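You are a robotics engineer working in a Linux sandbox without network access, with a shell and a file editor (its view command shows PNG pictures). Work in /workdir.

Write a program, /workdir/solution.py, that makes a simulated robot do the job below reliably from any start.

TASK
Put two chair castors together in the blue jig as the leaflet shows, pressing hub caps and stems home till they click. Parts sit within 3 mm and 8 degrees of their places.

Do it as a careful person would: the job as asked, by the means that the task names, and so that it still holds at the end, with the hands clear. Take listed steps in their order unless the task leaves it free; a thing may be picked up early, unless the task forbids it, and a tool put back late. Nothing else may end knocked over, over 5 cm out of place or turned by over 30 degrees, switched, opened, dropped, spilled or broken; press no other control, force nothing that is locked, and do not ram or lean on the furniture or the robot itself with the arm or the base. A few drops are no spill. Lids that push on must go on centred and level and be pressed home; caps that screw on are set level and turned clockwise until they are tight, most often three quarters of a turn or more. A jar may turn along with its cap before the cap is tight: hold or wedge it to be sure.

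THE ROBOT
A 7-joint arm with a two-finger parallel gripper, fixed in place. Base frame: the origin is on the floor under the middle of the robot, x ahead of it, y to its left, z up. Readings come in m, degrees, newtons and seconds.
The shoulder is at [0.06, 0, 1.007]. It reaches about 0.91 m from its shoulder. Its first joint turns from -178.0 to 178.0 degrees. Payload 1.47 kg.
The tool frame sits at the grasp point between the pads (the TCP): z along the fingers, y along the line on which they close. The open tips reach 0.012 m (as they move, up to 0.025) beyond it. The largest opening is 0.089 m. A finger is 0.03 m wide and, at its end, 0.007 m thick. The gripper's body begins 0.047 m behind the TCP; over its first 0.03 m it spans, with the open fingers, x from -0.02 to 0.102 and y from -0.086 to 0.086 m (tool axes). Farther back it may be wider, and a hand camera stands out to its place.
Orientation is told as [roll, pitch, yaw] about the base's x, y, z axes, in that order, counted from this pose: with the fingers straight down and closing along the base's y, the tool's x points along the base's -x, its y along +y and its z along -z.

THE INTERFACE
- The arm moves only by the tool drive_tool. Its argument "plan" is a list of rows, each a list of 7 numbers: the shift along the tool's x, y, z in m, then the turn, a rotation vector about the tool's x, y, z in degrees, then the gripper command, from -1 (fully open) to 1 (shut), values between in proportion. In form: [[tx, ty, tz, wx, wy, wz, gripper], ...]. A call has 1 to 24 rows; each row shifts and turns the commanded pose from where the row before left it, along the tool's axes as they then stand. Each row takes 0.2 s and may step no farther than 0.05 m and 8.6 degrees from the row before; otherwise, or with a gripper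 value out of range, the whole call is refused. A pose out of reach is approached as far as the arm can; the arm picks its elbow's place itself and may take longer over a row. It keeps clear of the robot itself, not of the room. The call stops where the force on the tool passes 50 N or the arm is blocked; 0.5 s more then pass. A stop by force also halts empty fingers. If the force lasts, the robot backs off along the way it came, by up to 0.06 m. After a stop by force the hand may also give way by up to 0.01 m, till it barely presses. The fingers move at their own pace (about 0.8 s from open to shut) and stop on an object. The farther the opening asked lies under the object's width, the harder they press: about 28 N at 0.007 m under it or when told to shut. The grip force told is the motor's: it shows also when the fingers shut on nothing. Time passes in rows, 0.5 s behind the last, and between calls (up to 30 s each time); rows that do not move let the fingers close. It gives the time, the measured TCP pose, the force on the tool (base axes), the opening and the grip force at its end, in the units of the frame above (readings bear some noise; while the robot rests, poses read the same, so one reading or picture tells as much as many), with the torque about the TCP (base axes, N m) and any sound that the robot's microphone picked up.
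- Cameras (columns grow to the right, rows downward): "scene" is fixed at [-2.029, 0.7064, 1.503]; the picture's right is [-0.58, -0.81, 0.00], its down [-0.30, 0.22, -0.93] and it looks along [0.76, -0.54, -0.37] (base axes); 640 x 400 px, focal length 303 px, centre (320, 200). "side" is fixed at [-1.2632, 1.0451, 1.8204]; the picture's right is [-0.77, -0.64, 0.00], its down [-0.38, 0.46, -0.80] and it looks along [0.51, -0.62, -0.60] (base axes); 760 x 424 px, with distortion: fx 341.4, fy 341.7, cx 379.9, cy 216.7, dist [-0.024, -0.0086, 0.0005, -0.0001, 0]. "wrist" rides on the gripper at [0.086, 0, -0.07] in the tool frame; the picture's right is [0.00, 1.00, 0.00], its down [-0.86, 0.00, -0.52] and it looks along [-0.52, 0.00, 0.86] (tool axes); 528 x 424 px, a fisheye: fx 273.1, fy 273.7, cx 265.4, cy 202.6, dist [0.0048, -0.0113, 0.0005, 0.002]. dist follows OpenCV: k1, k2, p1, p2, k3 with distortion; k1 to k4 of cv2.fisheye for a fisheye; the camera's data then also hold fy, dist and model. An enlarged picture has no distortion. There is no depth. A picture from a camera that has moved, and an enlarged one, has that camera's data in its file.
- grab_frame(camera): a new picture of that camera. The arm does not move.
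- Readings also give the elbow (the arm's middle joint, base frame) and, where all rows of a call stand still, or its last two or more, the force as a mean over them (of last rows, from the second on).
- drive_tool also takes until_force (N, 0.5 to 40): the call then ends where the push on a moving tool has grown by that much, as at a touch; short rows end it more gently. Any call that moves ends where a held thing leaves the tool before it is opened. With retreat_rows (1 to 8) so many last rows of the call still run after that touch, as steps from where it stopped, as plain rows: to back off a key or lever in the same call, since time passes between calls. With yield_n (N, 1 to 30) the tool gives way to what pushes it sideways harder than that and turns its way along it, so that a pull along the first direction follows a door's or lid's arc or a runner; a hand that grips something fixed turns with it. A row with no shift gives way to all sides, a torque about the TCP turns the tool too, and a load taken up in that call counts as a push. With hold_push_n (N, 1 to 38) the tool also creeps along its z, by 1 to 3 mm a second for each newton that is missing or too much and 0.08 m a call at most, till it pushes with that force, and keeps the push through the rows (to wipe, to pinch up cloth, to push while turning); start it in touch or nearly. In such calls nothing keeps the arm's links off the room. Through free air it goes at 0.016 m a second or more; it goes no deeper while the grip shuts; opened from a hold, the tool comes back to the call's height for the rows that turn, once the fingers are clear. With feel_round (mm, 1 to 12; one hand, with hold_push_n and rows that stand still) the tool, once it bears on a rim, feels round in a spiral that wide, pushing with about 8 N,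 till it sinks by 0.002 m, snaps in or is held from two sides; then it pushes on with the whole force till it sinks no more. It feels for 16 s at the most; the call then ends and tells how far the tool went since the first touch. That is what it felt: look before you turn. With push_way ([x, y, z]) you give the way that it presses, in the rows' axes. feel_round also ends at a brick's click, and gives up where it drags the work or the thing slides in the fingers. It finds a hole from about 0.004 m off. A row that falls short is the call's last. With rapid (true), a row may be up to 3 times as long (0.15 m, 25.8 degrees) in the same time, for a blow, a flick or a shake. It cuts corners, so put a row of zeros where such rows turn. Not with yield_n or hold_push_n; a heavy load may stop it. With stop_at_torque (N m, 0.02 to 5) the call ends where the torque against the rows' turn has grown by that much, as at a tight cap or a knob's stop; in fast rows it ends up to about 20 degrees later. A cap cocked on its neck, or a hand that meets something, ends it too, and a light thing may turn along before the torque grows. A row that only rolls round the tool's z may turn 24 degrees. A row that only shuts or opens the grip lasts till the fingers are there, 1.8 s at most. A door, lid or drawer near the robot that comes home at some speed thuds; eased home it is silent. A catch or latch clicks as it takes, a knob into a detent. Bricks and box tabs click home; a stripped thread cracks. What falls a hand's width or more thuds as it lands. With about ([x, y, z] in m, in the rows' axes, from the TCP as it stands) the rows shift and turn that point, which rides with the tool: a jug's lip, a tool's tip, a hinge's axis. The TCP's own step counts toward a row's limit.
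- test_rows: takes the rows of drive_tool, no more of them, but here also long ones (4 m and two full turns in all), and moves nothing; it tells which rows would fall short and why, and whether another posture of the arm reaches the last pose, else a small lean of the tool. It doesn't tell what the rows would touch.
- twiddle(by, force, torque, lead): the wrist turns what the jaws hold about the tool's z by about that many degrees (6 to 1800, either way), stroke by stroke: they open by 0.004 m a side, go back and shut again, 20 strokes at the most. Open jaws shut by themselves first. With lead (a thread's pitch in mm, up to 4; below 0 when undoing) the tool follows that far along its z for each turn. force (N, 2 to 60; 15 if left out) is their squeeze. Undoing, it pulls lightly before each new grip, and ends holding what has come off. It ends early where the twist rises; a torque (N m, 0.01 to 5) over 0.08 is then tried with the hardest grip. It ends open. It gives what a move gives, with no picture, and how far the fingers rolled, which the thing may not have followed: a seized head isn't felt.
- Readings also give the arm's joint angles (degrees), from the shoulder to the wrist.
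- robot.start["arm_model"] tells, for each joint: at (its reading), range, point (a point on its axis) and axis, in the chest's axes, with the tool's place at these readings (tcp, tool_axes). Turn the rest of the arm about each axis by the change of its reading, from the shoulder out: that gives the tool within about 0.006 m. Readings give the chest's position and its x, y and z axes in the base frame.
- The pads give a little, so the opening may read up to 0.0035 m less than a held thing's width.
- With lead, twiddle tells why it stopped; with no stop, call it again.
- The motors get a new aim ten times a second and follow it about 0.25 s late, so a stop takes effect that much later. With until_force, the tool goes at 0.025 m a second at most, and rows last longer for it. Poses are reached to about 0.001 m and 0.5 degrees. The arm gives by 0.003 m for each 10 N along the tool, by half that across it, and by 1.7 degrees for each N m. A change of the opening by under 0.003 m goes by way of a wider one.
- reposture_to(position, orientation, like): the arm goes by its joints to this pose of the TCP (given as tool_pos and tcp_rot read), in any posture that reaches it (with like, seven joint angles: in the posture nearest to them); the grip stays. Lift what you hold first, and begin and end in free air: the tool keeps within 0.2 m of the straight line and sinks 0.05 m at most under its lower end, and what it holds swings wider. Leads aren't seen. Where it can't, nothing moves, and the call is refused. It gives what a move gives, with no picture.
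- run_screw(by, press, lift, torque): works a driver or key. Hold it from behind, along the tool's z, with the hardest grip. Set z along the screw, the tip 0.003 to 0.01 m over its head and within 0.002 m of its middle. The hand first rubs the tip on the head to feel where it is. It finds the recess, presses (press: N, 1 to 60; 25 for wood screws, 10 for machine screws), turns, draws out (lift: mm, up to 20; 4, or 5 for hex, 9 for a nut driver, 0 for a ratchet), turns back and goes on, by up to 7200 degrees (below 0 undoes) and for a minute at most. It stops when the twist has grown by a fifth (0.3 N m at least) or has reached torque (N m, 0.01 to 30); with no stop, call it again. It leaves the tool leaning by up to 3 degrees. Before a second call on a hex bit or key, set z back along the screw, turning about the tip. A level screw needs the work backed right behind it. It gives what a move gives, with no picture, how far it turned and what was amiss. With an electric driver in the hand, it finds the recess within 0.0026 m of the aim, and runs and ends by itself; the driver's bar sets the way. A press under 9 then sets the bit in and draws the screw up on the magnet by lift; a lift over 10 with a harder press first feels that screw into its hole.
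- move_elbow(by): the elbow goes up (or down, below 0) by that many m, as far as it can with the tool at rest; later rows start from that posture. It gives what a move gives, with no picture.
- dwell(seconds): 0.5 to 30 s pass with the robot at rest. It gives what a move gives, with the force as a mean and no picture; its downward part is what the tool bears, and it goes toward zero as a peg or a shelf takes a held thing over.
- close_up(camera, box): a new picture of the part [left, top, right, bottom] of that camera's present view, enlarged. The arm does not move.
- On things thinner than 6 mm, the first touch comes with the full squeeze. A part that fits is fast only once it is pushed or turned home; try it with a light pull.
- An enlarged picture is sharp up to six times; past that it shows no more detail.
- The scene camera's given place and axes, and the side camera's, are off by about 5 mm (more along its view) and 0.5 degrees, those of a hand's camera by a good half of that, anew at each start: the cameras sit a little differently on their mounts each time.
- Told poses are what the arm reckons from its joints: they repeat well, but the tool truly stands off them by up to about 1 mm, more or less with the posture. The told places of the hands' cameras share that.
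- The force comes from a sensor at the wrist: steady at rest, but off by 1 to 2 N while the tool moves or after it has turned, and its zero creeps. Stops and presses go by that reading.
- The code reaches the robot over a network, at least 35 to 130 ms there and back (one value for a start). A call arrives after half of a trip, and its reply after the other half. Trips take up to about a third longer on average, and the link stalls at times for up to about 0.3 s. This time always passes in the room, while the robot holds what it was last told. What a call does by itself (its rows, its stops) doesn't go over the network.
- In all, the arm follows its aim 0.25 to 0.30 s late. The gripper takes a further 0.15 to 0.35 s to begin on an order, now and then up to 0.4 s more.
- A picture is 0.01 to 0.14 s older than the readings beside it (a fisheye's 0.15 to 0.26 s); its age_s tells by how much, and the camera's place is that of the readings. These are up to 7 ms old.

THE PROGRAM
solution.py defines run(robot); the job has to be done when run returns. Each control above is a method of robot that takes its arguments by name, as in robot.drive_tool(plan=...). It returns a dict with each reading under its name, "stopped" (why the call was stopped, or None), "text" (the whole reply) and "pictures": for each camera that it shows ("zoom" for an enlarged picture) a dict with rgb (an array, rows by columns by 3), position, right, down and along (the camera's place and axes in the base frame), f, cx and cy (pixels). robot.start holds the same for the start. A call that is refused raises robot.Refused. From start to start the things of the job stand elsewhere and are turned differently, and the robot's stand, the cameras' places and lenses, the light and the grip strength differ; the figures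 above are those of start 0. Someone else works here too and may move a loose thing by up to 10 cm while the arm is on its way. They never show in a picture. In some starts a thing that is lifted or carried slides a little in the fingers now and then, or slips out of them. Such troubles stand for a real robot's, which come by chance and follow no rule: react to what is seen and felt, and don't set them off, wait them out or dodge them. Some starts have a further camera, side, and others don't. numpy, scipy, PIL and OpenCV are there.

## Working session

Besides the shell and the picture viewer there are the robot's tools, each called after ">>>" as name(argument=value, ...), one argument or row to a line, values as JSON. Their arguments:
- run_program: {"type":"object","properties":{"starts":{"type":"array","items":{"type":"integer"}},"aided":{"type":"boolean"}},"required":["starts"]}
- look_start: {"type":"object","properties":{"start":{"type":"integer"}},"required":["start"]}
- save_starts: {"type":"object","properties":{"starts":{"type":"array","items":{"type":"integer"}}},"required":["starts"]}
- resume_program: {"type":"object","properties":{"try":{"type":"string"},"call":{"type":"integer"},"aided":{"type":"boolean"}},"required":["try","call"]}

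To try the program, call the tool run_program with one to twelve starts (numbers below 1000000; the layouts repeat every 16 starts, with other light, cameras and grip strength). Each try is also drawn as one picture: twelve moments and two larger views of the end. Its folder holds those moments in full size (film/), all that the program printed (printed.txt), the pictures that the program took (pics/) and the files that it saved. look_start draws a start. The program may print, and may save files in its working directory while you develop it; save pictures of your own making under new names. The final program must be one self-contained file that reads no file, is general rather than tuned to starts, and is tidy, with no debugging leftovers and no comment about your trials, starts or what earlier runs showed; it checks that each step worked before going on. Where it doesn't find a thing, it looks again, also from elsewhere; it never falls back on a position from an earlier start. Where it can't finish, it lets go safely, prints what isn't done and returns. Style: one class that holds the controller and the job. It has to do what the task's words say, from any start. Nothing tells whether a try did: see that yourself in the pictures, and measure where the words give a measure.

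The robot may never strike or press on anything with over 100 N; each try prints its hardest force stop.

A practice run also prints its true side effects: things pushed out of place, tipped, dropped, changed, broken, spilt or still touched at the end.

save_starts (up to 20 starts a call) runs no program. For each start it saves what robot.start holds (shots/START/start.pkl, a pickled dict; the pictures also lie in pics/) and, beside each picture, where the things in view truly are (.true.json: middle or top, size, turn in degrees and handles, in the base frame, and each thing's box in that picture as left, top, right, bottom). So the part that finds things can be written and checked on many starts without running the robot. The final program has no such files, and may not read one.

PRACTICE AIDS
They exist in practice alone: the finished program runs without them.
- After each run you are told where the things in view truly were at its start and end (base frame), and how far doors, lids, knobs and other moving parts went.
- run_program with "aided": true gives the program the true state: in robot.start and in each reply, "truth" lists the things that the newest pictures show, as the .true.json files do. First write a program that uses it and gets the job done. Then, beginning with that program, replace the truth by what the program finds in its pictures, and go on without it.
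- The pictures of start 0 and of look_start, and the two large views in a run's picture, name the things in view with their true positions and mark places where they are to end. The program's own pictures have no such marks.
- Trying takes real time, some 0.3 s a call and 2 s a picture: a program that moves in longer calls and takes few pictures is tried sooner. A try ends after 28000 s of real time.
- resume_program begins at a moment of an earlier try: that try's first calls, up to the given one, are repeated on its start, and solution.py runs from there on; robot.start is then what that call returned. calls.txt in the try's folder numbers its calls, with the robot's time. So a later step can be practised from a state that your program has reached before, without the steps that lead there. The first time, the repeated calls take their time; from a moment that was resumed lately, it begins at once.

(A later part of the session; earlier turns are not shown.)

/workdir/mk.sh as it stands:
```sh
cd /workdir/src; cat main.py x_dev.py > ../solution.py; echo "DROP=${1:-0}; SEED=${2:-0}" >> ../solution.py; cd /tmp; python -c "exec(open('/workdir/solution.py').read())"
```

```bash
cd /workdir && sed -n 800,1130p src/main.py
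```

```text
        count, labels, stats, _ = cv2.connectedComponentsWithStats(
            cv2.morphologyEx(mask, cv2.MORPH_OPEN, np.ones((11, 11))))
        if count < 2:
            return None
        patch = rays[labels.ravel() == 1 + stats[1:, cv2.CC_STAT_AREA].argmax(), :2]
        middle, sides, yaw = cv2.minAreaRect(patch.astype(np.float32))
        origin = view.pose[:3, 3] + np.r_[middle, -1] * 2 * JIG[0].half[0] / (max(sides) + 0.008)
        pose = frame(origin, turn(Z * (yaw + 90 * (sides[1] > sides[0]))))
        return pose if pose[:3, 1] @ (origin - self.shoulder) > 0 else pose @ spin(Z, 180)

    def match_jig(self, view, pose, reach):
        poses = [frame(pose[:3, 3] + unit(pose[:3, 3] - view.pose[:3, 3]) * deeper, pose[:3, :3]) @ spin(Z, yaw)
                 for deeper in (-reach, 0, reach) for yaw in (-1.5, 0, 1.5)]
        return refine(view, JIG, search(view, JIG, poses, reach), [9, 9, 9, 0, 0, 3], reaches=(10, 6, 4, 2.5, 2))

    def find_jig(self):
        """Comes over the jig at the height that the arm started from, looking round if need be."""
        height = self.tool[2, 3]
        sweeps = [frame(self.shoulder) @ spin(Z, a) @ frame(-self.shoulder) @ self.tool for a in (-35, 35, -70, 70)]
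        for attempt in range(10):
            view = self.wide_view()
            pose = self.sight_jig(view)
            if pose is None or attempt % 3 == 2:
                self.move(sweeps[attempt % 4], settle=2)
                continue
            if attempt:
                self.jig, quality = self.match_jig(self.zoom(pose[:3, 3], 0.15), pose, 0.012)
                if quality > 0.45:
                    return
            ray = pose[:3, 3] - view.pose[:3, 3]
            goal = self.vantage(view.pose[:3, 3] + ray * min(1, 0.36 / -ray[2]), min(-ray[2], 0.36),
                                heading(pose[:3, 0]) - 90)
            goal[2, 3] = height
            self.move(goal, settle=2)
        raise Stuck("the jig was not found")

    def calibrate(self):
        """Finds how the camera really sits, from the finger pads and from the jig seen from three sides."""
        self.yaw = heading(self.jig[:3, 0]) - 90
        self.raise_elbow()
        views = []
        for along, aside, span in ((-0.12, -45, 0.25), (0.12, 45, 0.25), (0, 0, 0.19)):
            self.move(self.vantage(carry(self.jig, X * along), span, self.yaw + aside), settle=2)
            views += [self.zoom(carry(self.jig, X * x), 0.075) for x in (-0.065, 0.065)]

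        def term(view, solids, pose=None):
            """The first six unknowns move the camera on its mount, the last six move the jig."""
            def place(step):
                camera = view.pose @ nudged(np.eye(4), step[:6])
                return view.pose @ inv(camera) @ (nudged(self.jig, step[6:]) if pose is None else pose)
            return view, solids, (), place

        shifts = (grid(6 * MM, 0.4 * MM)[:, None] + np.arange(-6, 6.1, 0.4)[:, None] * Z * MM).reshape(-1, 3)
        pads, scores = [], 0
        for pad in (pad_face(self.gap, side) for side in (-1, 1)):
            view = self.zoom(carry(self.tool, pad[0].pose[:3, 3]), 0.03)
            points, tangents = model_edges(view, pad, self.tool, spacing=4 * MM)
            scores += edge_score(view, carry(self.tool, points), tangents @ self.tool[:3, :3].T, shifts, 2.0)
            pads.append(term(view, pad, self.tool))
        slack = [3, 3, 3, 0.3, 0.3, 0.3, 9, 9, 9, 0.05, 0.05, 1]
        step = np.r_[-shifts[scores.argmax()] @ view.pose[:3, :3] / MM, np.zeros(9)]
        step, _ = fit_edges(pads, slack, (6, 4, 3, 2), step)
        marks = [term(view, MARKS) for view in views]
        step[6:9] = np.median([(search(view, MARKS, [place(step)], 8 * MM) - place(step))[:3, 3]
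                               for view, _, _, place in marks], axis=0) / MM
        step, _ = fit_edges(pads + marks, slack, (10, 8, 6, 4, 3, 2, 2), step)
        self.mount, jig = self.mount @ nudged(np.eye(4), step[:6]), nudged(self.jig, step[6:])
        for view in views:
            view.pose = view.pose @ nudged(np.eye(4), step[:6])
        step, _ = fit_edges([(view, MARKS, (), lambda s: nudged(jig, s)) for view in views[-2:]],
                            [1, 1, 1, 0, 0, 0.1], (3, 2, 2))
        self.jig = nudged(jig, step)
        self.table = self.jig[2, 3] - JIG_HEIGHT * MM

    # ------------------------------------------------------------ finding the parts

    @property
    def fitted(self):
        return [step for step in self.steps if step.done]

    @property
    def due(self):
        return [step for step in self.steps if not step.done and step.station not in self.troubles]

    def screens(self, but=None):
        """What may hide a part from the camera."""
        things = [(JIG[:1], shift(z=-4.5) @ self.jig), (fingers(self.gap), self.tool),
                  *[(STATION[:3], self.jig @ station) for station in STATIONS],
                  *[(step.kind.solids, step.pose) for step in self.fitted if step is not but]]
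        return [solid for solids, pose in things for solid in placed(solids, pose)]

    def loose(self, kind):
        return [part for part in self.parts if part.kind is kind]

    def needed(self, kind):
        return sum(step.kind is kind for step in self.due)

    def forget(self, part):
        self.parts = [other for other in self.parts if other is not part]

    def look_down(self, point, distance, radius, aside=0):
        """An enlarged picture of a point from above; aside turns the hand toward the jig's middle."""
        self.command = grip_command(OPEN)
        yaw = self.yaw + np.copysign(aside, carry(inv(self.jig), point)[0])
        goal = self.hovering(self.vantage(point, distance, yaw, 0 if aside else 18))
        self.travel(goal, settle=3)
        if self.is_twisted():
            self.untwist()
            self.travel(goal, settle=3)
        return self.zoom(point, radius)

    def is_fitted(self, view, part):
        """Whether a sighting is only of a part that is in the jig already."""
        near = 0.012 / pixel_size(view, middle_of(part))
        return any(norm(project(view, middle_of(step)) - project(view, middle_of(part))) < near
                   for step in self.fitted if step.kind is part.kind)

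    def scan(self, point, distance, radius):
        """Looks down on a point of the table and renews what is known of the parts round it."""
        view = self.look_down(point, distance, radius)
        margin = 0.03 / pixel_size(view, point)
        self.parts = [part for part in self.parts if not in_picture(view, project(view, middle_of(part)), margin)
                      or likeness(view, part.kind, part.pose, 2.0) > 0.2]
        sightings = [part for kind in KINDS.values() if self.needed(kind)
                     for part in spot(view, kind, kind.laid_out, self.table, self.grey)
                     if part.merit > 0.55 and not self.is_fitted(view, part)]
        for new in sorted(sightings, key=lambda part: -part.merit):
            if all(part.merit < new.merit for part in self.parts if apart(part, new) < 0.024):
                self.parts = [part for part in self.parts if apart(part, new) >= 0.024] + [new]
        return view

    def survey(self):
        """Finds the parts round the jig, and what else lies between them."""
        for x, y in ((-0.1, 0.01), (-0.3, 0.01), (-0.3, -0.17), (-0.1, -0.17),
                     (0.1, -0.17), (0.3, -0.17), (0.3, 0.01), (0.1, 0.01)):
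            point = carry(self.jig, (x, y, -JIG_HEIGHT * MM))
            self.tiles.append((point, self.scan(point, 0.34, 0.14)))
        self.clutter = np.vstack([off_colour(view, self.table, self.grey) for _, view in self.tiles])
        spread = carry(inv(self.jig), [*carry(self.jig, corners(JIG[:1])), *map(middle_of, self.parts)])
        self.area = np.array([spread.min(0)[:2], spread.max(0)[:2]])
        self.stands = [SimpleNamespace(**vars(part)) for part in self.parts]

    def settled(self, kind, pose):
        """A pose tidied of what pictures cannot tell: the turn about a part's own axis, a slight tilt,
        and a slight miss of the surface that it must rest on."""
        if kind.two_sided and pose[2, 2] < 0:
            pose = pose @ frame(kind.middle) @ spin(X, 180) @ frame(-kind.middle)
        k = kind.axes[-1]
        axis, level = pose[:3, k], [Y, Z][k - 1]
        if abs(angle_between(axis, Z) - angle_between(level, Z)) < 3:
            axes = turn(Z * (heading(self.jig[:3, 0]) if kind.round else heading(pose[:3, 1]) - 90))
        elif len(kind.axes) == 1:
            x = unit(np.cross(axis, Z))
            axes = np.column_stack([x, axis, np.cross(x, axis)] if k == 1 else [x, np.cross(axis, x), axis])
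        else:
            axes = pose[:3, :3]
        pose = frame(carry(pose, kind.middle) - axes @ kind.middle, axes)
        miss = min(self.table + kind.levels - lowest(kind, pose), key=abs)
        return frame(Z * miss * (abs(miss) < 2.5 * MM)) @ pose

    def confirm(self, part, view, reach=5 * MM):
        """Corrects where on the table a part lies, by one close picture; tells whether it is there."""
        solids, screens = part.kind.solids, self.screens()
        part.pose, quality = refine(view, solids, search(view, solids, [part.pose], reach, screens),
                                    [2, 2, 0, 0, 0, 0 if part.kind.round else 2], screens)
        return quality

    def examine(self, part):
        """Measures a part under the camera, from a second side too unless it lies as it was laid out."""
        kind, middle = part.kind, middle_of(part)
        view, screens = self.zoom(middle, 0.055), self.screens()
        pose, quality = refine(view, kind.solids, search(view, kind.solids, [part.pose], 5 * MM, screens),
                               [4, 4, 8, 2, 2, 3], screens, (8, 6, 4, 3, 2))
        part.pose = self.settled(kind, pose)
        plain = turned(kind, part.pose, frame(axes=turn(Z * heading(part.pose[:3, 0])))) < 0.1
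        if plain and np.abs(self.table + kind.levels - lowest(kind, part.pose)).min() < 1e-6 and quality > 0.6:
            return self.confirm(part, view, 2 * MM) > 0.5
        floor = max(self.table, lowest(kind, pose))
        guesses = [pose] + [other.pose for other in spot(view, kind, kind.tumbled, floor, self.grey)
                            if apart(other, part) < 0.025][:6]
        views = [view, self.look_down(middle, 0.23, 0.065, aside=75)]
        merit, pose = max((self.triangulate(kind, guess, views) for guess in guesses), key=lambda fit: fit[0])
        part.pose, part.merit = self.settled(kind, pose), merit
        return merit > kind.enough

    def triangulate(self, kind, pose, views):
        """The merit and pose of a part fitted to two pictures, from a guess that suits the first."""
        def fit(pose, reaches):
            terms = [(view, kind.solids, screens, lambda s: nudged(pose, s)) for view in views]
            return nudged(pose, fit_edges(terms, [3, 3, 3, 6, 6, 6], reaches)[0])

        def merit(pose):
            fits = [(view, *refine(view, kind.solids, pose, [0.5, 0.5, 0, 0, 0, 0], screens, (3, 2))) for view in views]
            shown = np.mean([(likeness(view, kind, fitted, 1.5, screens), quality) for view, fitted, quality in fits])
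            buried = np.mean(distance(screens, carry(pose, kind.points)) < -2 * MM)
            return shown - 2 * buried - 0.05 * max((self.table - lowest(kind, pose)) / MM - 1.5, 0)

        ray, screens = unit(pose[:3, 3] - views[0].pose[:3, 3]), self.screens()
        aside = unit(np.cross(ray, pose[:3, 3] - views[1].pose[:3, 3]))
        pose = search(views[1], kind.solids, [pose], 0.025, screens, (ray, 0.1 * aside))
        poses = [fit(fit(pose, (12, 9, 7, 5)), (5, 4, 3, 3))]
        if 0.3 < merit(poses[0]) < 0.75:
            pose = jiggle(views, kind, jiggle(views, kind, poses[0], screens, 1.0), screens, 0.5)
            poses.append(fit(pose, (3, 2, 2)))
        return max(((merit(pose), pose) for pose in poses), key=lambda pair: pair[0])

    def seek(self, kind):
        """Looks for a missing part, however it may lie: first where it was laid out and among what has
        changed since the survey, then everywhere and from another side."""
        places = [middle_of(stand) for stand in self.stands if stand.kind is kind]
        tiles, doubted = sorted(self.tiles, key=lambda tile: norm(tile[0] - self.last_place)), self.loose(kind)
        for aside, (point, earlier) in product((0, 40), tiles):
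            view = self.look_down(point, 0.34, 0.14, aside)
            if not aside:
                view.mask = changes(view, earlier, self.table, places)
            sightings = [part for floor in ([8] if aside else [4, 22, 45])
                         for part in spot(view, kind, kind.tumbled, self.table + floor * MM, self.grey)
                         if part.merit > (0.52 if aside else 0.43) and not self.is_fitted(view, part)]
            for _ in range(2):
                sightings = [part for part in sightings if all(apart(part, other) > 0.02 for other in doubted)]
                if not sightings:
                    break
                part = max(sightings, key=lambda part: part.merit)
                doubted.append(SimpleNamespace(**vars(part)))
                self.overview = self.look_down(middle_of(part), 0.22, 0.12)
                if self.examine(part) and all(norm(middle_of(part) - middle_of(other)) > 8 * MM
                                              for other in self.loose(kind) + self.fitted if other.kind is kind):
                    self.parts.append(part)
                    return part
        return None

    def locate(self, kind):
        """A loose part of a kind, freshly measured, or None if the one looked for has gone."""
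        part = self.seek(kind) if len(self.loose(kind)) < self.needed(kind) else None
        if part:
            return part
        if not self.loose(kind):
            raise Stuck(f"no {kind.name} could be found")
        known = max(self.loose(kind), key=lambda part: part.merit + (norm(middle_of(part) - self.last_place) < 0.06))
        self.last_place = middle_of(known)
        self.overview = self.scan(middle_of(known), 0.22, 0.12)
        for part in self.loose(kind):
            if apart(part, known) < 0.02:
                if self.examine(part):
                    return part
                self.forget(part)
        return None

    # ------------------------------------------------------------ choosing a grip

    def obstacles(self, but=None):
        """Points on the jig, the parts and their stands."""
        return np.vstack([carry(self.jig, JIG_POINTS),
                          *[carry(part.pose, part.kind.points) for part in self.parts + self.fitted if part is not but],
                          *[carry(stand.pose, stand.kind.stand) for stand in self.stands
                            if but is None or norm(middle_of(stand) - middle_of(but)) > 8 * MM]])

    def surroundings(self, part):
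        """Points on all that is near a part."""
        points = off_colour(self.overview, self.table, self.grey)
        off_jig = distance(placed(JIG[:1], self.jig), points) > 4 * MM
        points = points[off_jig & (norm(points - middle_of(part), axis=1) < 0.08)]
        rays = points[:, None] + unit(self.overview.pose[:3, 3] - points)[:, None] * np.arange(-20, 60, 2)[:, None] * MM
        own = distance(placed(part.kind.solids, part.pose), rays).min(1) < 2 * MM
        return np.vstack([self.obstacles(but=part), points[~own]])

    def rate_hand(self, tool, gaps, obstacles):
        """How good a tool pose is for its room, its reach and an easy posture: 5 at best, below -12 if it won't do."""
        tilt = angle_between(tool[:3, 2], -Z)
        spare = min(self.spare_reach(shift(z=z) @ tool) for z in (0, 100)) / MM
        if tilt > 56 or spare < 0:
            return -99
        hand = PALM + [solid for gap in gaps for solid in fingers(gap)]
        near = carry(inv(tool), obstacles)
        near = near[(np.abs(near) < [0.12, 0.1, 0.14]).all(1)]
        close = np.abs(near[:, 0]) < 0.025
        room = np.r_[distance(hand, near[close]), distance(PALM, near[~close]) - 3 * MM].min(initial=1) / MM
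        over_table = (carry(tool, corners(hand))[:, 2].min() - self.table) / MM
        yaw = self.coordinates(tool)[5]
        wound = abs(heading(tool[:3, 3] - self.shoulder) - 180 - yaw)
        bulk = carry(inv(self.jig) @ tool, corners(PALM))[:, :2]
        overhang = max(self.area[0, 0] - bulk[:, 0].min(), (bulk - self.area[1]).max()) / MM - 54
        blocked = sum(norm((tool - other)[:3, 3]) < 5 * MM and abs(tool[:3, 1] @ other[:3, 1]) > 0.93
                      for other in self.blocked)
        return (min(room, 5) + 15 * min(room - 0.6, 0) + 15 * min(over_table - 0.6, 0) + 0.7 * min(spare - 15, 0)
                + 0.2 * np.clip(self.wrist_bend(tool) - 5, -25, 0)
                - 0.15 * tilt - 0.01 * abs((yaw - self.yaw + 180) % 360 - 180) - 0.5 * max(wound - 145, 0)
                - (overhang > 0) * (1.5 + 0.02 * overhang) - 5 * blocked)

    def release_pose(self, kind, tool, floor):
        """A seated tool pose, raised as far as the finger tips need to stay over a floor."""
        tips = carry(inv(self.jig) @ tool, corners(fingers(kind.width)))
        return shift(z=max(0, floor + 1 - tips[:, 2].min() / MM)) @ tool

    def choose_grip(self, part, step, around):
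        """The best way to take a part and set it on its seat, if there is one."""
        kind, best = part.kind, SimpleNamespace(merit=-np.inf)
        there = self.obstacles(but=part)
        there = there[there[:, 2] > self.jig[2, 3] + (step.floor + 0.5) * MM]
        yaws = range(-180, 180, 15) if kind.round else (-90, 90)
        tilts = [tilt for tilt in sorted(range(-30, 31, 3), key=abs) if not step.sideways or abs(tilt) < 10]
        for tilt, (rank, grip) in product(tilts, enumerate(kind.grips)):
            if best.merit > 10 - 0.15 * abs(tilt) - 3 * rank - 1:
                continue
            ends = {yaw: self.rate_hand(self.release_pose(kind, hand_on(kind, step.pose, grip, yaw, tilt), step.floor),
                                        [kind.width, kind.width + 7], there) for yaw in yaws}
            for yaw, margin in product(yaws, (12, 6)):
                end = max(yaws, key=ends.get) if kind.round else yaw
                tool = hand_on(kind, part.pose, grip, yaw, tilt)
                merits = self.rate_hand(tool, [kind.width, kind.width + margin], around), ends[end]
                merit = sum(merits) - 3 * rank - 0.6 * (12 - margin)
                if min(merits) > -12 and merit > best.merit:
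                    best = SimpleNamespace(merit=merit, kind=kind, held=inv(tool) @ part.pose, width=kind.width,
                                           opening=kind.width + margin,
                                           end=hand_on(kind, step.pose, grip, end, tilt))
        return best if best.merit > -np.inf else None

    def free_spots(self):
        """Places on the table with the most room round them."""
        things = carry(inv(self.jig), np.vstack([self.obstacles(), self.clutter]))[:, :2]
        spots = grid(0.3, 0.02)[:, :2]
        spots = spots[((spots > self.area[0] + 0.05) & (spots < self.area[1] - [0.05, 0])).all(1)]
        room = KDTree(things).query(spots)[0]
        spots = carry(self.jig, np.column_stack([spots, np.full(len(spots), -JIG_HEIGHT * MM)]))
        far = np.maximum(norm((spots - self.shoulder)[:, :2], axis=1) - 0.55, 0)
        return spots[np.argsort(0.1 * far - room)[:6]]

    def choose_turn(self, part, around):
        """The best way to take a part that cannot be fitted as it lies, so as to lay it down better, if any."""
        kind, options = part.kind, []
        leans = np.array([turn(Y * y) @ turn(X * x) @ DOWN for x in range(-24, 25, 6) for y in range(-27, 52, 3)
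```

```bash
cd /workdir && sed -n 1130,1460p src/main.py; cat src/x_dev.py
```

```text
        leans = np.array([turn(Y * y) @ turn(X * x) @ DOWN for x in range(-24, 25, 6) for y in range(-27, 52, 3)
                          if np.hypot(x / 24, y / (27 if y < 0 else 51)) < 1.02])
        handles = [(handle, width, yaw) for handle, width, pace in kind.handles for yaw in range(0, 360, pace)]
        for (handle, width, yaw), tilt in product(handles, range(0, 360, 8)):
            pose = part.pose @ handle @ spin(Z, yaw) @ spin(Y, tilt) @ frame(axes=DOWN)
            if pose[2, 2] > -0.55 or abs(pose[2, 1]) > 0.45:
                continue
            after = kind.unrest[UPS.query(leans[:, 2] @ pose[:3, :3].T @ part.pose[:3, :3])[1]]
            for across, depth, margin in product({np.clip(35 * pose[2, 0], -11, 11), 11, -11}, (8, 5, 3, 1.5), (12, 6)):
                tool = pose @ shift(across, 0, depth - finger_tip(width))
                merit = -0.4 * after.min() - 0.6 * (12 - margin) - 20 * abs(pose[2, 1]) - 14 / depth - 0.1 * abs(across)
                options.append(SimpleNamespace(merit=merit, kind=kind, tool=tool, width=width, opening=width + margin,
                                               lean=leans[after.argmin()]))
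        best, best_merit = None, -np.inf
        for grip in sorted(options, key=lambda grip: -grip.merit):
            if grip.merit + 5 < best_merit:
                break
            grip.held = inv(grip.tool) @ part.pose
            if (carry(grip.tool, corners(fingers(grip.width)[::3]))[:, 2].min() < self.table
                    or distance(fingers(grip.width + 1), carry(grip.held, kind.points[::3])).min() < 0):
                continue
            rating = self.rate_hand(grip.tool, [grip.width, grip.opening], around)
            if rating > -14 and grip.merit + rating > best_merit:
                best, best_merit = grip, grip.merit + rating
        return best

    # ------------------------------------------------------------ handling

    def set_gap(self, gap):
        self.command = grip_command(gap)
        self.note(self.robot.drive_tool(plan=[[0.0] * 6 + [self.command]]))

    def underside(self, tool):
        """The height of the lowest point of the hand and of what it holds."""
        hand = carry(tool, corners(PALM + fingers(18) + fingers(self.gap)))[:, 2].min()
        return min(hand, lowest(self.grip.kind, tool @ self.grip.held)) if self.grip else hand

    def relief(self):
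        """A map of how high things stand round the jig, in its frame and widened by a margin.
        Beyond the area where the parts were laid out, anything may be tall."""
        x, y = np.meshgrid(*[np.arange(-150, 151) * CELL] * 2)
        beside = (x < self.area[0, 0] - 0.06) | (x > self.area[1, 0] + 0.06)
        beyond = np.maximum(0.16 * beside, np.clip(2 * (y - self.area[1, 1] - 0.055), 0, 0.27))
        points, heights = carry(inv(self.jig), np.vstack([self.obstacles(), self.clutter])), np.full(x.shape, -1.0)
        cells = np.clip(np.round(points[:, :2] / CELL).astype(int) + 150, 0, 300)
        np.maximum.at(heights, (cells[:, 1], cells[:, 0]), points[:, 2])
        heights = cv2.dilate(heights, cv2.getStructuringElement(cv2.MORPH_ELLIPSE, (7, 7)))
        return np.float32(np.maximum(heights, beyond - JIG_HEIGHT * MM))

    def safe_height(self, tool, relief):
        """The lowest that the TCP may pass at a pose. A held part is carried low, lest it fall far."""
        hand = np.vstack([PALM_POINTS, outline_points(fingers(self.gap) + fingers(44.4 * (1 - self.command)), 8)])
        loads = [(hand, 7)] + ([(carry(self.grip.held, self.grip.kind.points), 12)] if self.grip else [])
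        rises = [] if self.grip else [self.table + 0.088 - self.underside(tool)]
        for points, margin in loads:
            points = carry(inv(self.jig) @ tool, points)
            rises.append((sample(relief, points[:, :2] / CELL + 150) + margin * MM - points[:, 2]).max())
        return tool[2, 3] + max(rises)

    def hovering(self, tool):
        """A tool pose, raised if need be till it clears all that stands there."""
        return frame(Z * max(0, self.safe_height(tool, self.relief()) - tool[2, 3])) @ tool

    def travel(self, goal, settle=0):
        """Goes up as far as the way needs, over, and down to a pose."""
        start, end, relief = self.coordinates(self.tool), self.coordinates(goal), self.relief()
        way = np.linspace(start, end, 2 + int(norm(end[:2] - start[:2]) / 0.01 + norm(end[3:] - start[3:]) / 5))
        needed = np.maximum.accumulate([self.safe_height(tool_frame(*np.split(at, 2)), relief) for at in way])
        top, speed, height = max(needed[-1], start[2], end[2]), 0.1 if self.grip else 0.2, -np.inf
        for at, need in zip(way, np.r_[needed[1:], top]):
            if need > height:
                if height > -np.inf:
                    self.move(tool_frame(np.r_[at[:2], height], at[3:]), speed)
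                height = max(needed[needed < need + 0.015].max(), start[2])
                height = height if self.grip and height < top - 0.012 else top
                self.move(tool_frame(np.r_[at[:2], height], at[3:]), speed)
        self.move(tool_frame(np.r_[end[:2], height], end[3:]), speed)
        self.raise_elbow()
        self.move(goal, speed, settle)

    def take(self, part, grip):
        """Grips and lifts a part; tells whether that worked."""
        self.last_place = middle_of(part)
        self.command = grip_command(80)
        self.travel(self.hovering(part.pose @ inv(grip.held)), settle=2)
        if self.confirm(part, self.zoom(middle_of(part), 0.055)) < 0.3:
            return False
        tool = part.pose @ inv(grip.held)
        self.set_gap(grip.opening)
        self.move(shift(z=40) @ tool, speed=0.1)
        self.move(tool, speed=0.025, until_force=5)
        miss = (inv(tool) @ self.tool)[:3, 3] / MM
        if norm(miss) < 4.5:
            self.set_gap(0)
        if abs(self.gap - grip.width) > 3:
            self.blocked.append(tool)
            self.set_gap(grip.opening)
            self.move(self.hovering(self.tool), speed=0.1)
            return False
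        grip.held = shift(-miss[0], 0, -miss[2]) @ grip.held
        self.grip, self.home = grip, False
        self.forget(part)
        self.move(shift(z=12) @ self.tool, speed=0.04)
        return True

    def release(self):
        """Opens the fingers a little and draws them up."""
        self.grip = None
        self.set_gap(self.gap + 7)
        self.move(self.hovering(self.tool), speed=0.08)

    def lay_down(self, lean=None):
        """Sets the held part down on a free place, with the tool's axes leaning as given, or as they do now."""
        grip, around = self.grip, np.vstack([self.obstacles(), self.clutter])
        lean = self.tool[:3, :3] if lean is None else lean

        def tool_at(spot, yaw):
            tool = frame(axes=turn(Z * yaw) @ lean)
            tool = frame(spot - carry(tool @ grip.held, grip.kind.middle)) @ tool
            return frame(Z * (self.table + 1 * MM - self.underside(tool))) @ tool

        def merit(tool):
            """A part that stays tipped is best taken again if its top points across the arm."""
            along_arm = (tool @ grip.held)[:2, 2] @ unit((tool[:3, 3] - self.shoulder)[:2])
            return self.rate_hand(tool, [grip.width, grip.opening], around) - 3 * abs(along_arm)

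        tool = max((tool_at(spot, yaw) for spot in self.free_spots() for yaw in range(0, 360, 20)), key=merit)
        self.last_place = carry(tool @ grip.held, grip.kind.middle)
        self.travel(self.hovering(tool))
        if not self.move(shift(z=10) @ tool, speed=0.025, until_force=4)["stopped"]:
            self.move(shift(z=-1) @ tool, speed=0.015, until_force=4)
        self.release()

    def check_hold(self):
        """Measures how the part sits in the fingers."""
        grip, kind = self.grip, self.grip.kind
        pose, screens = self.tool @ grip.held, self.screens()
        view = self.zoom(carry(pose, kind.middle), 0.05)
        pivot, slides = self.tool @ shift(z=finger_tip(self.gap) - 5), (Z, 0.3 * np.cross(Z, self.tool[:3, 1]))
        fits = []
        for swing in (0, 12, -12, 24, -24):
            guess = pivot @ spin(Y, swing) @ inv(pivot) @ pose
            guess = inv(self.tool) @ search(view, kind.solids, [guess], 0.012, screens, slides)
            step, (quality,) = fit_edges([(view, kind.solids, screens, lambda s: self.tool @ nudged(guess, s))],
                                         [2, 0.4, 2, 0.5, 3, 1], (10, 8, 6, 4, 3, 2))
            fits.append((quality, nudged(guess, step)))
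            if quality > 0.6:
                break
        quality, held = max(fits, key=lambda fit: fit[0])
        if quality > 0.4:
            grip.held = held

    def aligned(self, seat):
        """The tool pose that puts the held part on a seat."""
        grip, axes = self.grip, self.grip.end[:3, :3] @ self.grip.held[:3, :3]
        swing = Rotation.align_vectors(seat[:3, grip.kind.axes].T, axes[:, grip.kind.axes].T)[0]
        return frame(seat[:3, 3], swing.as_matrix() @ axes) @ inv(grip.held)

    def still_to_go(self, step, seat):
        """How far (mm) the held part stands out of a seat."""
        return (self.tool - self.aligned(seat))[:3, 3] @ step.out / MM

    def insert(self, step):
        """Brings the held part over its pocket or axle, or before its socket, and feels it in."""
        for aside in np.array([(0, 0), (0, 0), (2, 0), (-2, 0), (0, 2), (0, -2)]) @ step.across * MM:
            seat = frame(aside) @ step.pose
            before = frame(step.out * (step.depth + 5) * MM) @ seat
            self.travel(self.hovering(self.aligned(before)), settle=2)
            self.check_hold()
            self.move(shift(z=8) @ self.aligned(before), speed=0.08)
            self.move(self.aligned(before), speed=0.02, until_force=5)
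            goal = self.aligned(seat)
            if not step.sideways:
                goal = self.release_pose(step.kind, goal, step.floor)
            touched = self.move(goal, speed=0.01, until_force=6)["stopped"]
            if touched and not step.sideways and not self.home and self.still_to_go(step, seat) > step.depth - 6:
                self.check_hold()
            astray = norm(step.across @ (self.tool - goal)[:3, 3]) > 4 * MM
            if self.home or not astray and self.still_to_go(step, seat) < step.depth - min(4, 0.55 * step.depth):
                if step.sideways:
                    self.press(-step.out)
                return True
            self.move(frame(step.out * 8 * MM) @ self.tool, speed=0.03)
        return False

    def press(self, way):
        """Presses on from a pose in touch until the part clicks, or stands a firm push."""
        idle = self.force_along(way)
        for _ in range(5):
            if self.home:
                break
            self.move(frame(way * 3 * MM) @ self.tool, speed=0.01, until_force=30)
            self.home |= idle - self.force_along(way) > 30 or bool(self.reply["stopped"])

    def force_along(self, way):
        return np.array(self.reply["wrist_force"]) @ way

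    def press_home(self, step, proud):
        """Presses on a cap's top or a stem's tail with the shut finger tips."""
        def pose(tilt):
            point, across = (shift(y=-28, z=-7), -15) if step.sideways else (shift(z=12), 12 * bool(tilt))
            hand = spin(Z, -90) @ spin(Y, tilt) @ frame(axes=DOWN) @ shift(across, 0, -finger_tip(0))
            return step.pose @ point @ hand

        tool = pose(next((tilt for tilt in (0, 6, 12) if self.spare_reach(shift(z=60) @ pose(tilt)) > 0.01), 18))
        self.set_gap(0)
        self.travel(frame(step.out * (proud + 12) * MM) @ tool)
        self.move(tool, speed=0.01, until_force=5)
        self.press(-step.out)
        self.move(frame(step.out * 5 * MM) @ self.tool, speed=0.03)

    def proud(self, step):
        """How far (mm) a step's part stands out of its seat, or None if it is not seen there from either side."""
        kind = step.kind
        for aside in (0, 50):
            view, screens = self.look_down(middle_of(step), 0.19, 0.055, aside), self.screens(but=step)
            for out in range(0, step.depth, 2) if step.clicks else [0]:
                guess = frame(step.out * out * MM) @ step.pose
                pose, quality = refine(view, kind.solids, guess, [2, 2, 2, 1, 1, 2], screens, (10, 8, 6, 4, 3, 2))
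                merit = (quality + likeness(view, kind, pose, 1.5, screens)) / 2
                if merit > 0.55 and norm((pose - guess)[:3, 3]) < 3 * MM and turned(kind, pose, guess) < 5:
                    return (pose - step.pose)[:3, 3] @ step.out / MM
        return None

    def finish(self, step):
        """Presses a cap or stem home if it has not clicked yet; tells whether a step's part is then in place."""
        for _ in range(3):
            proud = self.proud(step)
            if proud is None or self.home or not step.clicks:
                return proud is not None and proud < 3
            self.press_home(step, proud)
        raise Stuck(f"the {step.kind.name} would not click home")

    # ------------------------------------------------------------ the job

    def prepare(self):
        self.find_jig()
        self.calibrate()
        self.grey = np.median(log_colour(self.wide_view(), 1.0)[HAND_PATCH], axis=(0, 1))
        self.last_place = self.jig[:3, 3]
        self.steps = [make_step(self.jig, station, *row) for row in LEAFLET for station in range(len(STATIONS))]
        self.survey()

    def try_step(self, step):
        """One try at a step; tells whether its part is then in place."""
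        part = self.locate(step.kind)
        if part is None:
            return False
        if norm(middle_of(part) - middle_of(step)) < 3 * MM and turned(step.kind, part.pose, step.pose) < 5:
            self.forget(part)
            return self.home or not step.clicks or self.finish(step)
        around = self.surroundings(part)
        grip = self.choose_grip(part, step, around)
        if grip is None:
            grip = self.choose_turn(part, around)
            if grip is None:
                part.merit = -1
            elif self.take(part, grip):
                self.lay_down(grip.lean)
            return False
        if not self.take(part, grip):
            return False
        if not self.insert(step):
            self.lay_down()
            return False
        self.release()
        return self.finish(step)

    def recover(self):
        """After a slip: sets down what still hangs in the fingers, and checks what the jig now holds."""
        grip, self.grip = self.grip, None
        self.last_place = carry(self.tool @ grip.held, grip.kind.middle)
        self.note(self.robot.dwell(seconds=1.0))
        if self.gap > 2.5:
            self.grip, grip.width = grip, 0
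            self.lay_down()
        for station in range(len(STATIONS)):
            done, due = ([step for step in steps if step.station == station] for steps in (self.fitted, self.due))
            if not due or norm((self.last_place - middle_of(due[0]))[:2]) > 0.1:
                continue
            self.home = False
            if due[0].kind is grip.kind and self.finish(due[0]):
                due[0].done = True
            elif len(done) == 1:
                done[0].done = self.proud(done[0]) is not None

    def advance(self, step):
        """Has one more go at a step, and deals with a slip on the way."""
        step.tries += 1
        if step.tries > MOST_TRIES:
            raise Stuck(f"the {step.kind.name} could not be fitted")
        try:
            step.done = self.try_step(step)
        except Dropped:
            self.recover()

    def stand_clear(self):
        """Sets down whatever is held, opens the fingers and lifts the hand away."""
        with suppress(Dropped):
            if self.grip:
                self.lay_down()
        self.grip = None
        self.move(shift(z=40) @ self.hovering(self.tool), speed=0.1)
        self.set_gap(OPEN)

    def work(self):
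        """Does the job, and tells what is not done. A castor that is stuck doesn't hold up the other."""
        try:
            self.prepare()
        except (Stuck, self.robot.Refused) as trouble:
            print(f"Not done: neither castor is put together, as {trouble}.")
            return
        while self.due:
            step = self.due[0]
            try:
                self.advance(step)
            except (Stuck, self.robot.Refused) as trouble:
                self.troubles[step.station] = trouble
                self.stand_clear()
        self.stand_clear()
        for station, trouble in self.troubles.items():
            lacking = ", ".join(step.kind.name for step in self.steps if step.station == station and not step.done)
            print(f"Not done: castor {station + 1} still lacks {lacking}, as {trouble}.")
        if not self.troubles:
            print("Both castors are put together, with caps and stems clicked home.")


def run(robot):
    CastorJob(robot).work()


import pickle, time, traceback
np.set_printoptions(precision=1,suppress=True,linewidth=200)
_log=open('log.txt','w')
def log(*a): print(*a,file=_log,flush=True)
class Spy:
    def __init__(s,robot):
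        s.robot=robot; s.start=robot.start; s.Refused=robot.Refused; s.n=0; s.f=open('spy.txt','w')
    def __getattr__(s,name):
        def call(**k):
            try: r=getattr(s.robot,name)(**k)
            except s.Refused as e: log('      ! refused',name,str(e)[:150]); raise
            s.n+=1
            if 'tool_pos' in r:
                opt={a:b for a,b in k.items() if a in('until_force',)}; short=name=='drive_tool' and any('reach' in q for q in r)
                print(s.n,name,len(k.get('plan',[])),opt,'t',r['t'],r['tool_pos'],r['tcp_rot'],'F',r['wrist_force'],'gap',r['finger_gap'],'J',r['joint angles'],'SHORT'*short,r.get('heard',''),(r['stopped'] or '')[:70],file=s.f,flush=True)
                if r.get('heard','snap')!='snap' or (r['stopped'] and not opt) or short: log('      !',s.n,(r['stopped'] or '')[:70],r.get('heard',''),'SHORT'*short)
            return r
        return call
_refine,_likeness=refine,likeness; LAST={}
def refine(*a,**k): LAST['refine']=r=_refine(*a,**k); return r
def likeness(*a,**k): LAST['like']=r=_likeness(*a,**k); return r
_fit=fit_edges
def fit_edges(*a,**k): r=_fit(*a,**k); LAST.setdefault('fits',[]).append(r[1]); LAST['fits']=LAST['fits'][-9:]; return r
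class Dev(CastorJob):
    kept=[]; DROP=0; views=None
    def rel(s,p): return carry(inv(s.jig),p)/MM
    def keep(s,tag,view,kind,pose):
        v=SimpleNamespace(**vars(view)); v.maps={}
        s.kept.append((tag,v,kind.name,pose,s.tool,s.gap,s.robot.n))
    def zoom(s,*a): s.seen=super().zoom(*a); return s.seen
    def survey(s):
        super().survey(); log('survey',' '.join(sorted('%s%.2f'%(p.kind.name[0],p.merit) for p in s.parts)),s.area.ravel()/MM)
        for _,v in s.tiles: s.keep('look',v,KINDS['cap'],np.eye(4))
    def look_down(s,point,dist,radius,aside=0):
        v=super().look_down(point,dist,radius,aside)
        if dist>0.3 and s.stands: s.keep('seek',v,KINDS['cap'],np.eye(4))
        return v
    def seek(s,kind):
        t=s.reply['t']; r=super().seek(kind); log('   seek',kind.name,'found' if r else 'NONE','%.0fs'%(s.reply['t']-t)); return r
    def confirm(s,part,view,*a):
        q=super().confirm(part,view,*a); log('   confirm',part.kind.name,s.rel(part.pose[:3,3]),'q %.2f'%q); s.keep('confirm',view,part.kind,part.pose); return q
    def triangulate(s,kind,pose,views): s.views=views; return super().triangulate(kind,pose,views)
    def examine(s,part):
        s.views=None; m=part.merit; r=super().examine(part)
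        if s.views:
            log('   examine',part.kind.name,s.rel(part.pose[:3,3]),'merit %.2f>%.2f tilt %.0f low %.1f'%(m,part.merit,angle_between(part.pose[:3,part.kind.axes[-1]],Z),(lowest(part.kind,part.pose)-s.table)/MM))
            for v in s.views: s.keep('examine',v,part.kind,part.pose)
        return r
    def choose_grip(s,part,step,around):
        g=super().choose_grip(part,step,around); log('   grip',g and '%.1f tilt %.0f open %d'%(g.merit,angle_between((part.pose@inv(g.held))[:3,2],-Z),g.opening-g.width)); return g
    def choose_turn(s,part,around):
        g=super().choose_turn(part,around); log('   turn',g and '%.1f tilt %.0f'%(g.merit,angle_between(g.tool[:3,2],-Z))); return g
    def take(s,part,grip):
        r=super().take(part,grip); log('   take',r,'gap %.1f'%s.gap); s.z0=s.tool[2,3]-0.012; return r
    def lay_down(s,*a):
        super().lay_down(*a); log('   laid down',s.rel(s.last_place))
    def check_hold(s):
        h=s.grip.held; LAST['fits']=[]; super().check_hold(); g=s.grip.held
        log('   hold',(g-h)[:3,3]/MM,rotation_vector(g[:3,:3]@h[:3,:3].T),'q %.2f gap %.1f'%(max(f[0] for f in LAST['fits']),s.gap)); s.keep('hold',s.seen,s.grip.kind,s.tool@g)
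    def still_to_go(s,step,seat):
        r=super().still_to_go(step,seat); log('   left %.1f of %d'%(r,step.depth),s.reply['wrist_force']); return r
    def press(s,way):
        super().press(way); log('   press',s.reply['wrist_force'],s.home,s.reply.get('heard'))
    def proud(s,step):
        r=super().proud(step); pose,q=LAST['refine']; log('   proud',r if r is None else '%.1f'%r,(inv(step.pose)@pose)[:3,3]/MM,'m %.2f'%((q+LAST['like'])/2)); s.keep('inspect',s.seen,step.kind,pose); return r
    def advance(s,step):
        log(step.kind.name,step.tries+1,'t=%.0f'%s.reply['t'],'call',s.robot.n)
        s.states.append((s.robot.n,s.jig,s.mount,s.grey,[(p.kind.name,p.pose,p.merit) for p in s.parts],[(p.kind.name,p.pose) for p in s.fitted]))
        return super().advance(step)
    def insert(s,step):
        if not hasattr(step,'tested') and s.rng.random()<s.DROP.get(step.kind.name,0):
            step.tested=True; g=s.grip; segs=[]; t0=s.tool
            def rec(goal,speed=0.2,settle=0,**k): segs.append((goal,speed))
            s.move=rec; s.travel(s.hovering(s.aligned(frame(step.out*(step.depth+5)*MM)@step.pose))); del s.move
            P=[t0]+[q for q,_ in segs]; L=np.array([norm((a-b)[:3,3]) for a,b in zip(P,P[1:])]); share=s.rng.uniform(0,1)**1.5*1.05; d=min(share,0.999)*L.sum()
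            for (q,sp),l in zip(segs,L):
                if d>l: s.move(q,sp); d-=l; continue
                a,b=s.coordinates(s.tool),s.coordinates(q); at=lambda f: tool_frame(*np.split(a+np.clip(f,0,1)*(b-a),2))
                s.move(at((d-0.03)/l),sp); s.grip=None; s.command=grip_command(s.gap+6); s.move(at((d+0.05)/l),sp,settle=2); break
            log('   test drop %.2f'%share,[round(float(q[2,3]-t0[2,3])*1000+12) for q,_ in segs]); s.grip=g; s.faked=True; raise Dropped
        step.tested=True
        return super().insert(step)
    def recover(s):
        log('   DROPPED' if not getattr(s,'faked',False) else '   at',s.rel(s.tool[:3,3]),'gap %.1f'%s.gap)
        if getattr(s,'faked',False):
            g,s.grip=s.grip,None; s.set_gap(0); s.grip=g; s.faked=False
        super().recover()
def run(robot):
    j=Dev(Spy(robot)); j.states=[]; t=time.time(); j.rng=np.random.default_rng(int(robot.start['pictures']['wrist']['rgb'].sum())+SEED); j.DROP=DROP if isinstance(DROP,dict) else dict.fromkeys(KINDS,DROP)
    try: j.work(); print([st.tries for st in j.steps])
    except Exception as e: log(traceback.format_exc()); print('CRASHED',repr(e),[st.tries for st in j.steps])
    log('real %.0f cpu %.0f'%(time.time()-t,time.process_time()))
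    pickle.dump(dict(kept=j.kept,states=j.states),open('log.pkl','wb'))
```

```bash
cd /workdir && bash mk.sh && awk 'length>120' src/main.py | wc -l && cat /tmp/L.sh
```

```text
0
# brief log: only steps with trouble
for r in "$@"; do echo == $r; python3 - $r <<'P'
import sys,re
L=open(f'/workdir/runs/{sys.argv[1]}/log.txt').read().split('\n')
blocks=[];cur=None
for l in L:
    if re.match(r'^(axle|wheel|body|disc|cap|stem) 1 ',l): cur=[l]; blocks.append(cur)
    elif cur is not None: cur.append(l)
    elif '!' in l or l.startswith('survey') and len(l.split('[')[0].split())!=15: print(l)
for b in blocks:
    t='\n'.join(b)
    if re.search(r'^\w+ 2 t|DROPPED|test drop|Traceback|  !|seek',t,re.M) or t.count('hold')>2 or 'proud None' in t:
        out=[]
        for l in b:
            if re.match(r'  File|    [a-z~ ]|   (confirm|press|at |take True|real)',l) and '!' not in l or not l: continue
            if l.startswith('   hold') and float(l.split('q ')[1].split()[0])>0.55 and max(abs(float(x)) for x in re.findall(r'-?\d+\.\d*',l.split(' q')[0]))<2: continue
            l=re.sub(r'\s+',' ',l); l=re.sub(r'(\d)\.\d?(?=[ \]])',r'\1',l); l=re.sub(r'(left \S+ of \S+) \[.*?\]',r'\1',l); l=re.sub(r'(proud \S+) \[.*?\]',r'\1',l); l=re.sub(r' open 12| merit| call \d+','',l)
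            out.append(('\n' if l[0]!=' ' else ';')+l[:110])
        print(''.join(out)[:3800],end='')
print()
P
done
```

>>> run_program(
  starts=[111,98,103,107],
)

```text
start 111: the program ran to its end; ended at 740 s after 455 calls; force stops 0; side effects: none; picture: runs/023_start111/film.png
truly, at the start (base frame, m): castor axle middle [0.45, 0.397, 0.759], turned -156.0 degrees; grey castor wheel middle [0.15, 0.562, 0.739], turned -54.0 degrees; grey castor wheel middle [0.104, 0.631, 0.739], turned 125.0 degrees; castor body middle [0.231, 0.717, 0.757], turned -54.0 degrees; brake disc middle [0.237, 0.494, 0.752], turned -45.0 degrees; castor axle middle [0.274, 0.389, 0.759], turned -176.0 degrees; grey castor wheel middle [0.434, 0.319, 0.739], turned -61.0 degrees; grey castor wheel middle [0.521, 0.264, 0.739], turned -17.0 degrees; castor body middle [0.541, 0.414, 0.757], turned -44.0 degrees; brake disc middle [0.325, 0.407, 0.752], turned -45.0 degrees; hub cap middle [0.291, 0.465, 0.748], turned -28.0 degrees; castor stem middle [0.218, 0.536, 0.758], turned -45.0 degrees; hub cap middle [0.268, 0.592, 0.736], turned -146.0 degrees; castor stem middle [0.366, 0.387, 0.758], turned -45.0 degrees; castor parts board middle [0.292, 0.462, 0.743], turned -45.0 degrees; body rest middle [0.235, 0.721, 0.745], turned -54.0 degrees
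truly, at the end (base frame, m): castor axle middle [0.367, 0.635, 0.771], turned -158.0 degrees; grey castor wheel middle [0.366, 0.636, 0.784], turned -55.0 degrees; grey castor wheel middle [0.451, 0.55, 0.784], turned 125.0 degrees; castor body middle [0.358, 0.619, 0.77], turned -45.0 degrees; castor axle middle [0.452, 0.55, 0.771], turned 94.0 degrees; grey castor wheel middle [0.367, 0.635, 0.755], turned -62.0 degrees; grey castor wheel middle [0.452, 0.55, 0.755], turned -108.0 degrees; castor body middle [0.443, 0.533, 0.77], turned -44.0 degrees; hub cap middle [0.452, 0.55, 0.799], turned -27.0 degrees; castor stem middle [0.421, 0.492, 0.769], turned -44.0 degrees; hub cap middle [0.367, 0.635, 0.799], turned -146.0 degrees; castor stem middle [0.336, 0.577, 0.769], turned -45.0 degrees; castor parts board middle [0.292, 0.462, 0.743], turned -45.0 degrees; body rest middle [0.545, 0.419, 0.745], turned -44.0 degrees; leaflet middle [0.557, 0.736, 0.863], turned -30.0 degrees; stylus box middle [0.559, 0.209, 0.738], turned -45.0 degrees
Both castors are put together, with caps and stems clicked home.
[1, 1, 1, 1, 1, 1, 1, 1, 1, 1, 1, 1, 1, 1]

start 98: the program ran to its end; ended at 735 s after 493 calls; force stops 0; side effects: none; picture: runs/023_start98/film.png
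truly, at the start (base frame, m): castor axle middle [0.231, 0.708, 0.759], turned 75.0 degrees; grey castor wheel middle [0.06, 0.552, 0.739], turned -45.0 degrees; grey castor wheel middle [-0.02, 0.585, 0.739], turned -148.0 degrees; castor body middle [0.107, 0.656, 0.757], turned -18.0 degrees; brake disc middle [0.121, 0.453, 0.752], turned -42.0 degrees; castor axle middle [0.244, 0.467, 0.759], turned -60.0 degrees; grey castor wheel middle [0.343, 0.224, 0.739], turned 7.0 degrees; grey castor wheel middle [0.444, 0.302, 0.739], turned -120.0 degrees; castor body middle [0.464, 0.434, 0.757], turned -43.0 degrees; brake disc middle [0.214, 0.371, 0.752], turned -42.0 degrees; hub cap middle [0.365, 0.363, 0.736], turned -46.0 degrees; castor stem middle [0.1, 0.494, 0.758], turned -42.0 degrees; hub cap middle [0.315, 0.4, 0.736], turned 167.0 degrees; castor stem middle [0.256, 0.354, 0.758], turned -42.0 degrees; castor parts board middle [0.178, 0.424, 0.743], turned -42.0 degrees
truly, at the end (base frame, m): castor axle middle [0.346, 0.515, 0.771], turned 71.0 degrees; grey castor wheel middle [0.26, 0.6, 0.784], turned -46.0 degrees; grey castor wheel middle [0.345, 0.515, 0.784], turned -56.0 degrees; castor body middle [0.337, 0.498, 0.77], turned -45.0 degrees; castor axle middle [0.261, 0.6, 0.771], turned -62.0 degrees; grey castor wheel middle [0.346, 0.515, 0.755], turned -69.0 degrees; grey castor wheel middle [0.261, 0.6, 0.755], turned 149.0 degrees; castor body middle [0.252, 0.583, 0.77], turned -45.0 degrees; hub cap middle [0.261, 0.6, 0.799], turned -46.0 degrees; castor stem middle [0.23, 0.542, 0.769], turned -45.0 degrees; hub cap middle [0.346, 0.515, 0.799], turned 160.0 degrees; castor stem middle [0.315, 0.457, 0.769], turned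 -45.0 degrees; castor parts board middle [0.178, 0.424, 0.743], turned -42.0 degrees; body rest middle [0.468, 0.438, 0.745], turned -43.0 degrees; body rest middle [0.108, 0.661, 0.745], turned -18.0 degrees; leaflet middle [0.536, 0.66, 0.863], turned -48.0 degrees
Both castors are put together, with caps and stems clicked home.
[1, 1, 1, 1, 1, 1, 1, 1, 1, 1, 1, 1, 1, 1]

start 103: the program ran to its end; ended at 1143 s after 678 calls; force stops 0; side effects: none; picture: runs/023_start103/film.png
truly, at the start (base frame, m): castor axle middle [0.28, 0.566, 0.759], turned -173.0 degrees; grey castor wheel middle [0.193, 0.582, 0.739], turned -65.0 degrees; grey castor wheel middle [0.085, 0.597, 0.739], turned 154.0 degrees; castor body middle [0.257, 0.667, 0.757], turned -50.0 degrees; brake disc middle [0.272, 0.459, 0.752], turned -45.0 degrees; castor axle middle [0.231, 0.431, 0.759], turned 68.0 degrees; grey castor wheel middle [0.472, 0.293, 0.739], turned 46.0 degrees; grey castor wheel middle [0.538, 0.21, 0.739], turned -86.0 degrees; castor body middle [0.639, 0.394, 0.757], turned -34.0 degrees; brake disc middle [0.36, 0.371, 0.752], turned -45.0 degrees; hub cap middle [0.34, 0.725, 0.736], turned -89.0 degrees; castor stem middle [0.253, 0.501, 0.758], turned -45.0 degrees; hub cap middle [0.405, 0.417, 0.742], turned 148.0 degrees; castor stem middle [0.402, 0.352, 0.758], turned -45.0 degrees; stylus box middle [0.594, 0.174, 0.738], turned -45.0 degrees; battery middle [0.639, 0.115, 0.739], turned -45.0 degrees
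truly, at the end (base frame, m): castor axle middle [0.487, 0.515, 0.771], turned 96.0 degrees; grey castor wheel middle [0.402, 0.6, 0.784], turned -154.0 degrees; grey castor wheel middle [0.487, 0.515, 0.784], turned 153.0 degrees; castor body middle [0.478, 0.498, 0.77], turned -44.0 degrees; brake disc middle [0.487, 0.515, 0.773], turned -180.0 degrees; castor axle middle [0.402, 0.6, 0.771], turned -23.0 degrees; grey castor wheel middle [0.487, 0.515, 0.755], turned 46.0 degrees; grey castor wheel middle [0.402, 0.6, 0.755], turned -176.0 degrees; castor body middle [0.393, 0.583, 0.77], turned -44.0 degrees; brake disc middle [0.402, 0.6, 0.773], turned -89.0 degrees; hub cap middle [0.487, 0.515, 0.799], turned -104.0 degrees; castor stem middle [0.372, 0.542, 0.769], turned -44.0 degrees; hub cap middle [0.402, 0.6, 0.799], turned -25.0 degrees; castor stem middle [0.457, 0.457, 0.769], turned -44.0 degrees; castor parts board middle [0.327, 0.426, 0.743], turned -45.0 degrees; body rest middle [0.641, 0.399, 0.745], turned -34.0 degrees
Both castors are put together, with caps and stems clicked home.
[1, 1, 1, 1, 1, 1, 1, 1, 1, 1, 2, 1, 1, 1]

start 107: the program ran to its end; ended at 720 s after 479 calls; force stops 0; side effects: none; picture: runs/023_start107/film.png
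truly, at the start (base frame, m): castor axle middle [0.252, 0.701, 0.759], turned -82.0 degrees; grey castor wheel middle [0.057, 0.543, 0.739], turned -44.0 degrees; grey castor wheel middle [0.006, 0.631, 0.739], turned -39.0 degrees; castor body middle [0.149, 0.666, 0.757], turned -53.0 degrees; brake disc middle [0.112, 0.439, 0.752], turned -46.0 degrees; castor axle middle [0.303, 0.255, 0.759], turned -120.0 degrees; grey castor wheel middle [0.395, 0.348, 0.739], turned 51.0 degrees; grey castor wheel middle [0.405, 0.219, 0.739], turned 124.0 degrees; castor body middle [0.48, 0.406, 0.757], turned -47.0 degrees; brake disc middle [0.198, 0.35, 0.752], turned -46.0 degrees; hub cap middle [0.305, 0.39, 0.736], turned 88.0 degrees; castor stem middle [0.093, 0.481, 0.758], turned -46.0 degrees; hub cap middle [0.334, 0.187, 0.736], turned -123.0 degrees; castor stem middle [0.24, 0.33, 0.758], turned -46.0 degrees; castor parts board middle [0.167, 0.405, 0.743], turned -46.0 degrees; body rest middle [0.153, 0.669, 0.745], turned -53.0 degrees
truly, at the end (base frame, m): grey castor wheel middle [0.345, 0.515, 0.784], turned -45.0 degrees; grey castor wheel middle [0.346, 0.515, 0.755], turned 51.0 degrees; castor body middle [0.252, 0.583, 0.77], turned -44.0 degrees; castor axle middle [0.26, 0.6, 0.771], turned -119.0 degrees; grey castor wheel middle [0.26, 0.6, 0.784], turned 53.0 degrees; grey castor wheel middle [0.261, 0.6, 0.755], turned 33.0 degrees; castor body middle [0.337, 0.498, 0.77], turned -44.0 degrees; hub cap middle [0.26, 0.6, 0.799], turned 83.0 degrees; castor stem middle [0.23, 0.542, 0.769], turned -44.0 degrees; hub cap middle [0.345, 0.515, 0.799], turned -167.0 degrees; castor stem middle [0.315, 0.457, 0.769], turned -44.0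 degrees; castor parts board middle [0.167, 0.405, 0.743], turned -46.0 degrees; body rest middle [0.483, 0.41, 0.745], turned -47.0 degrees; leaflet middle [0.454, 0.691, 0.863], turned -46.0 degrees; body rest middle [0.153, 0.67, 0.745], turned -53.0 degrees; stylus box middle [0.453, 0.174, 0.738], turned -45.0 degrees
Both castors are put together, with caps and stems clicked home.
[1, 1, 1, 1, 1, 1, 1, 1, 1, 1, 1, 1, 1, 1]
```

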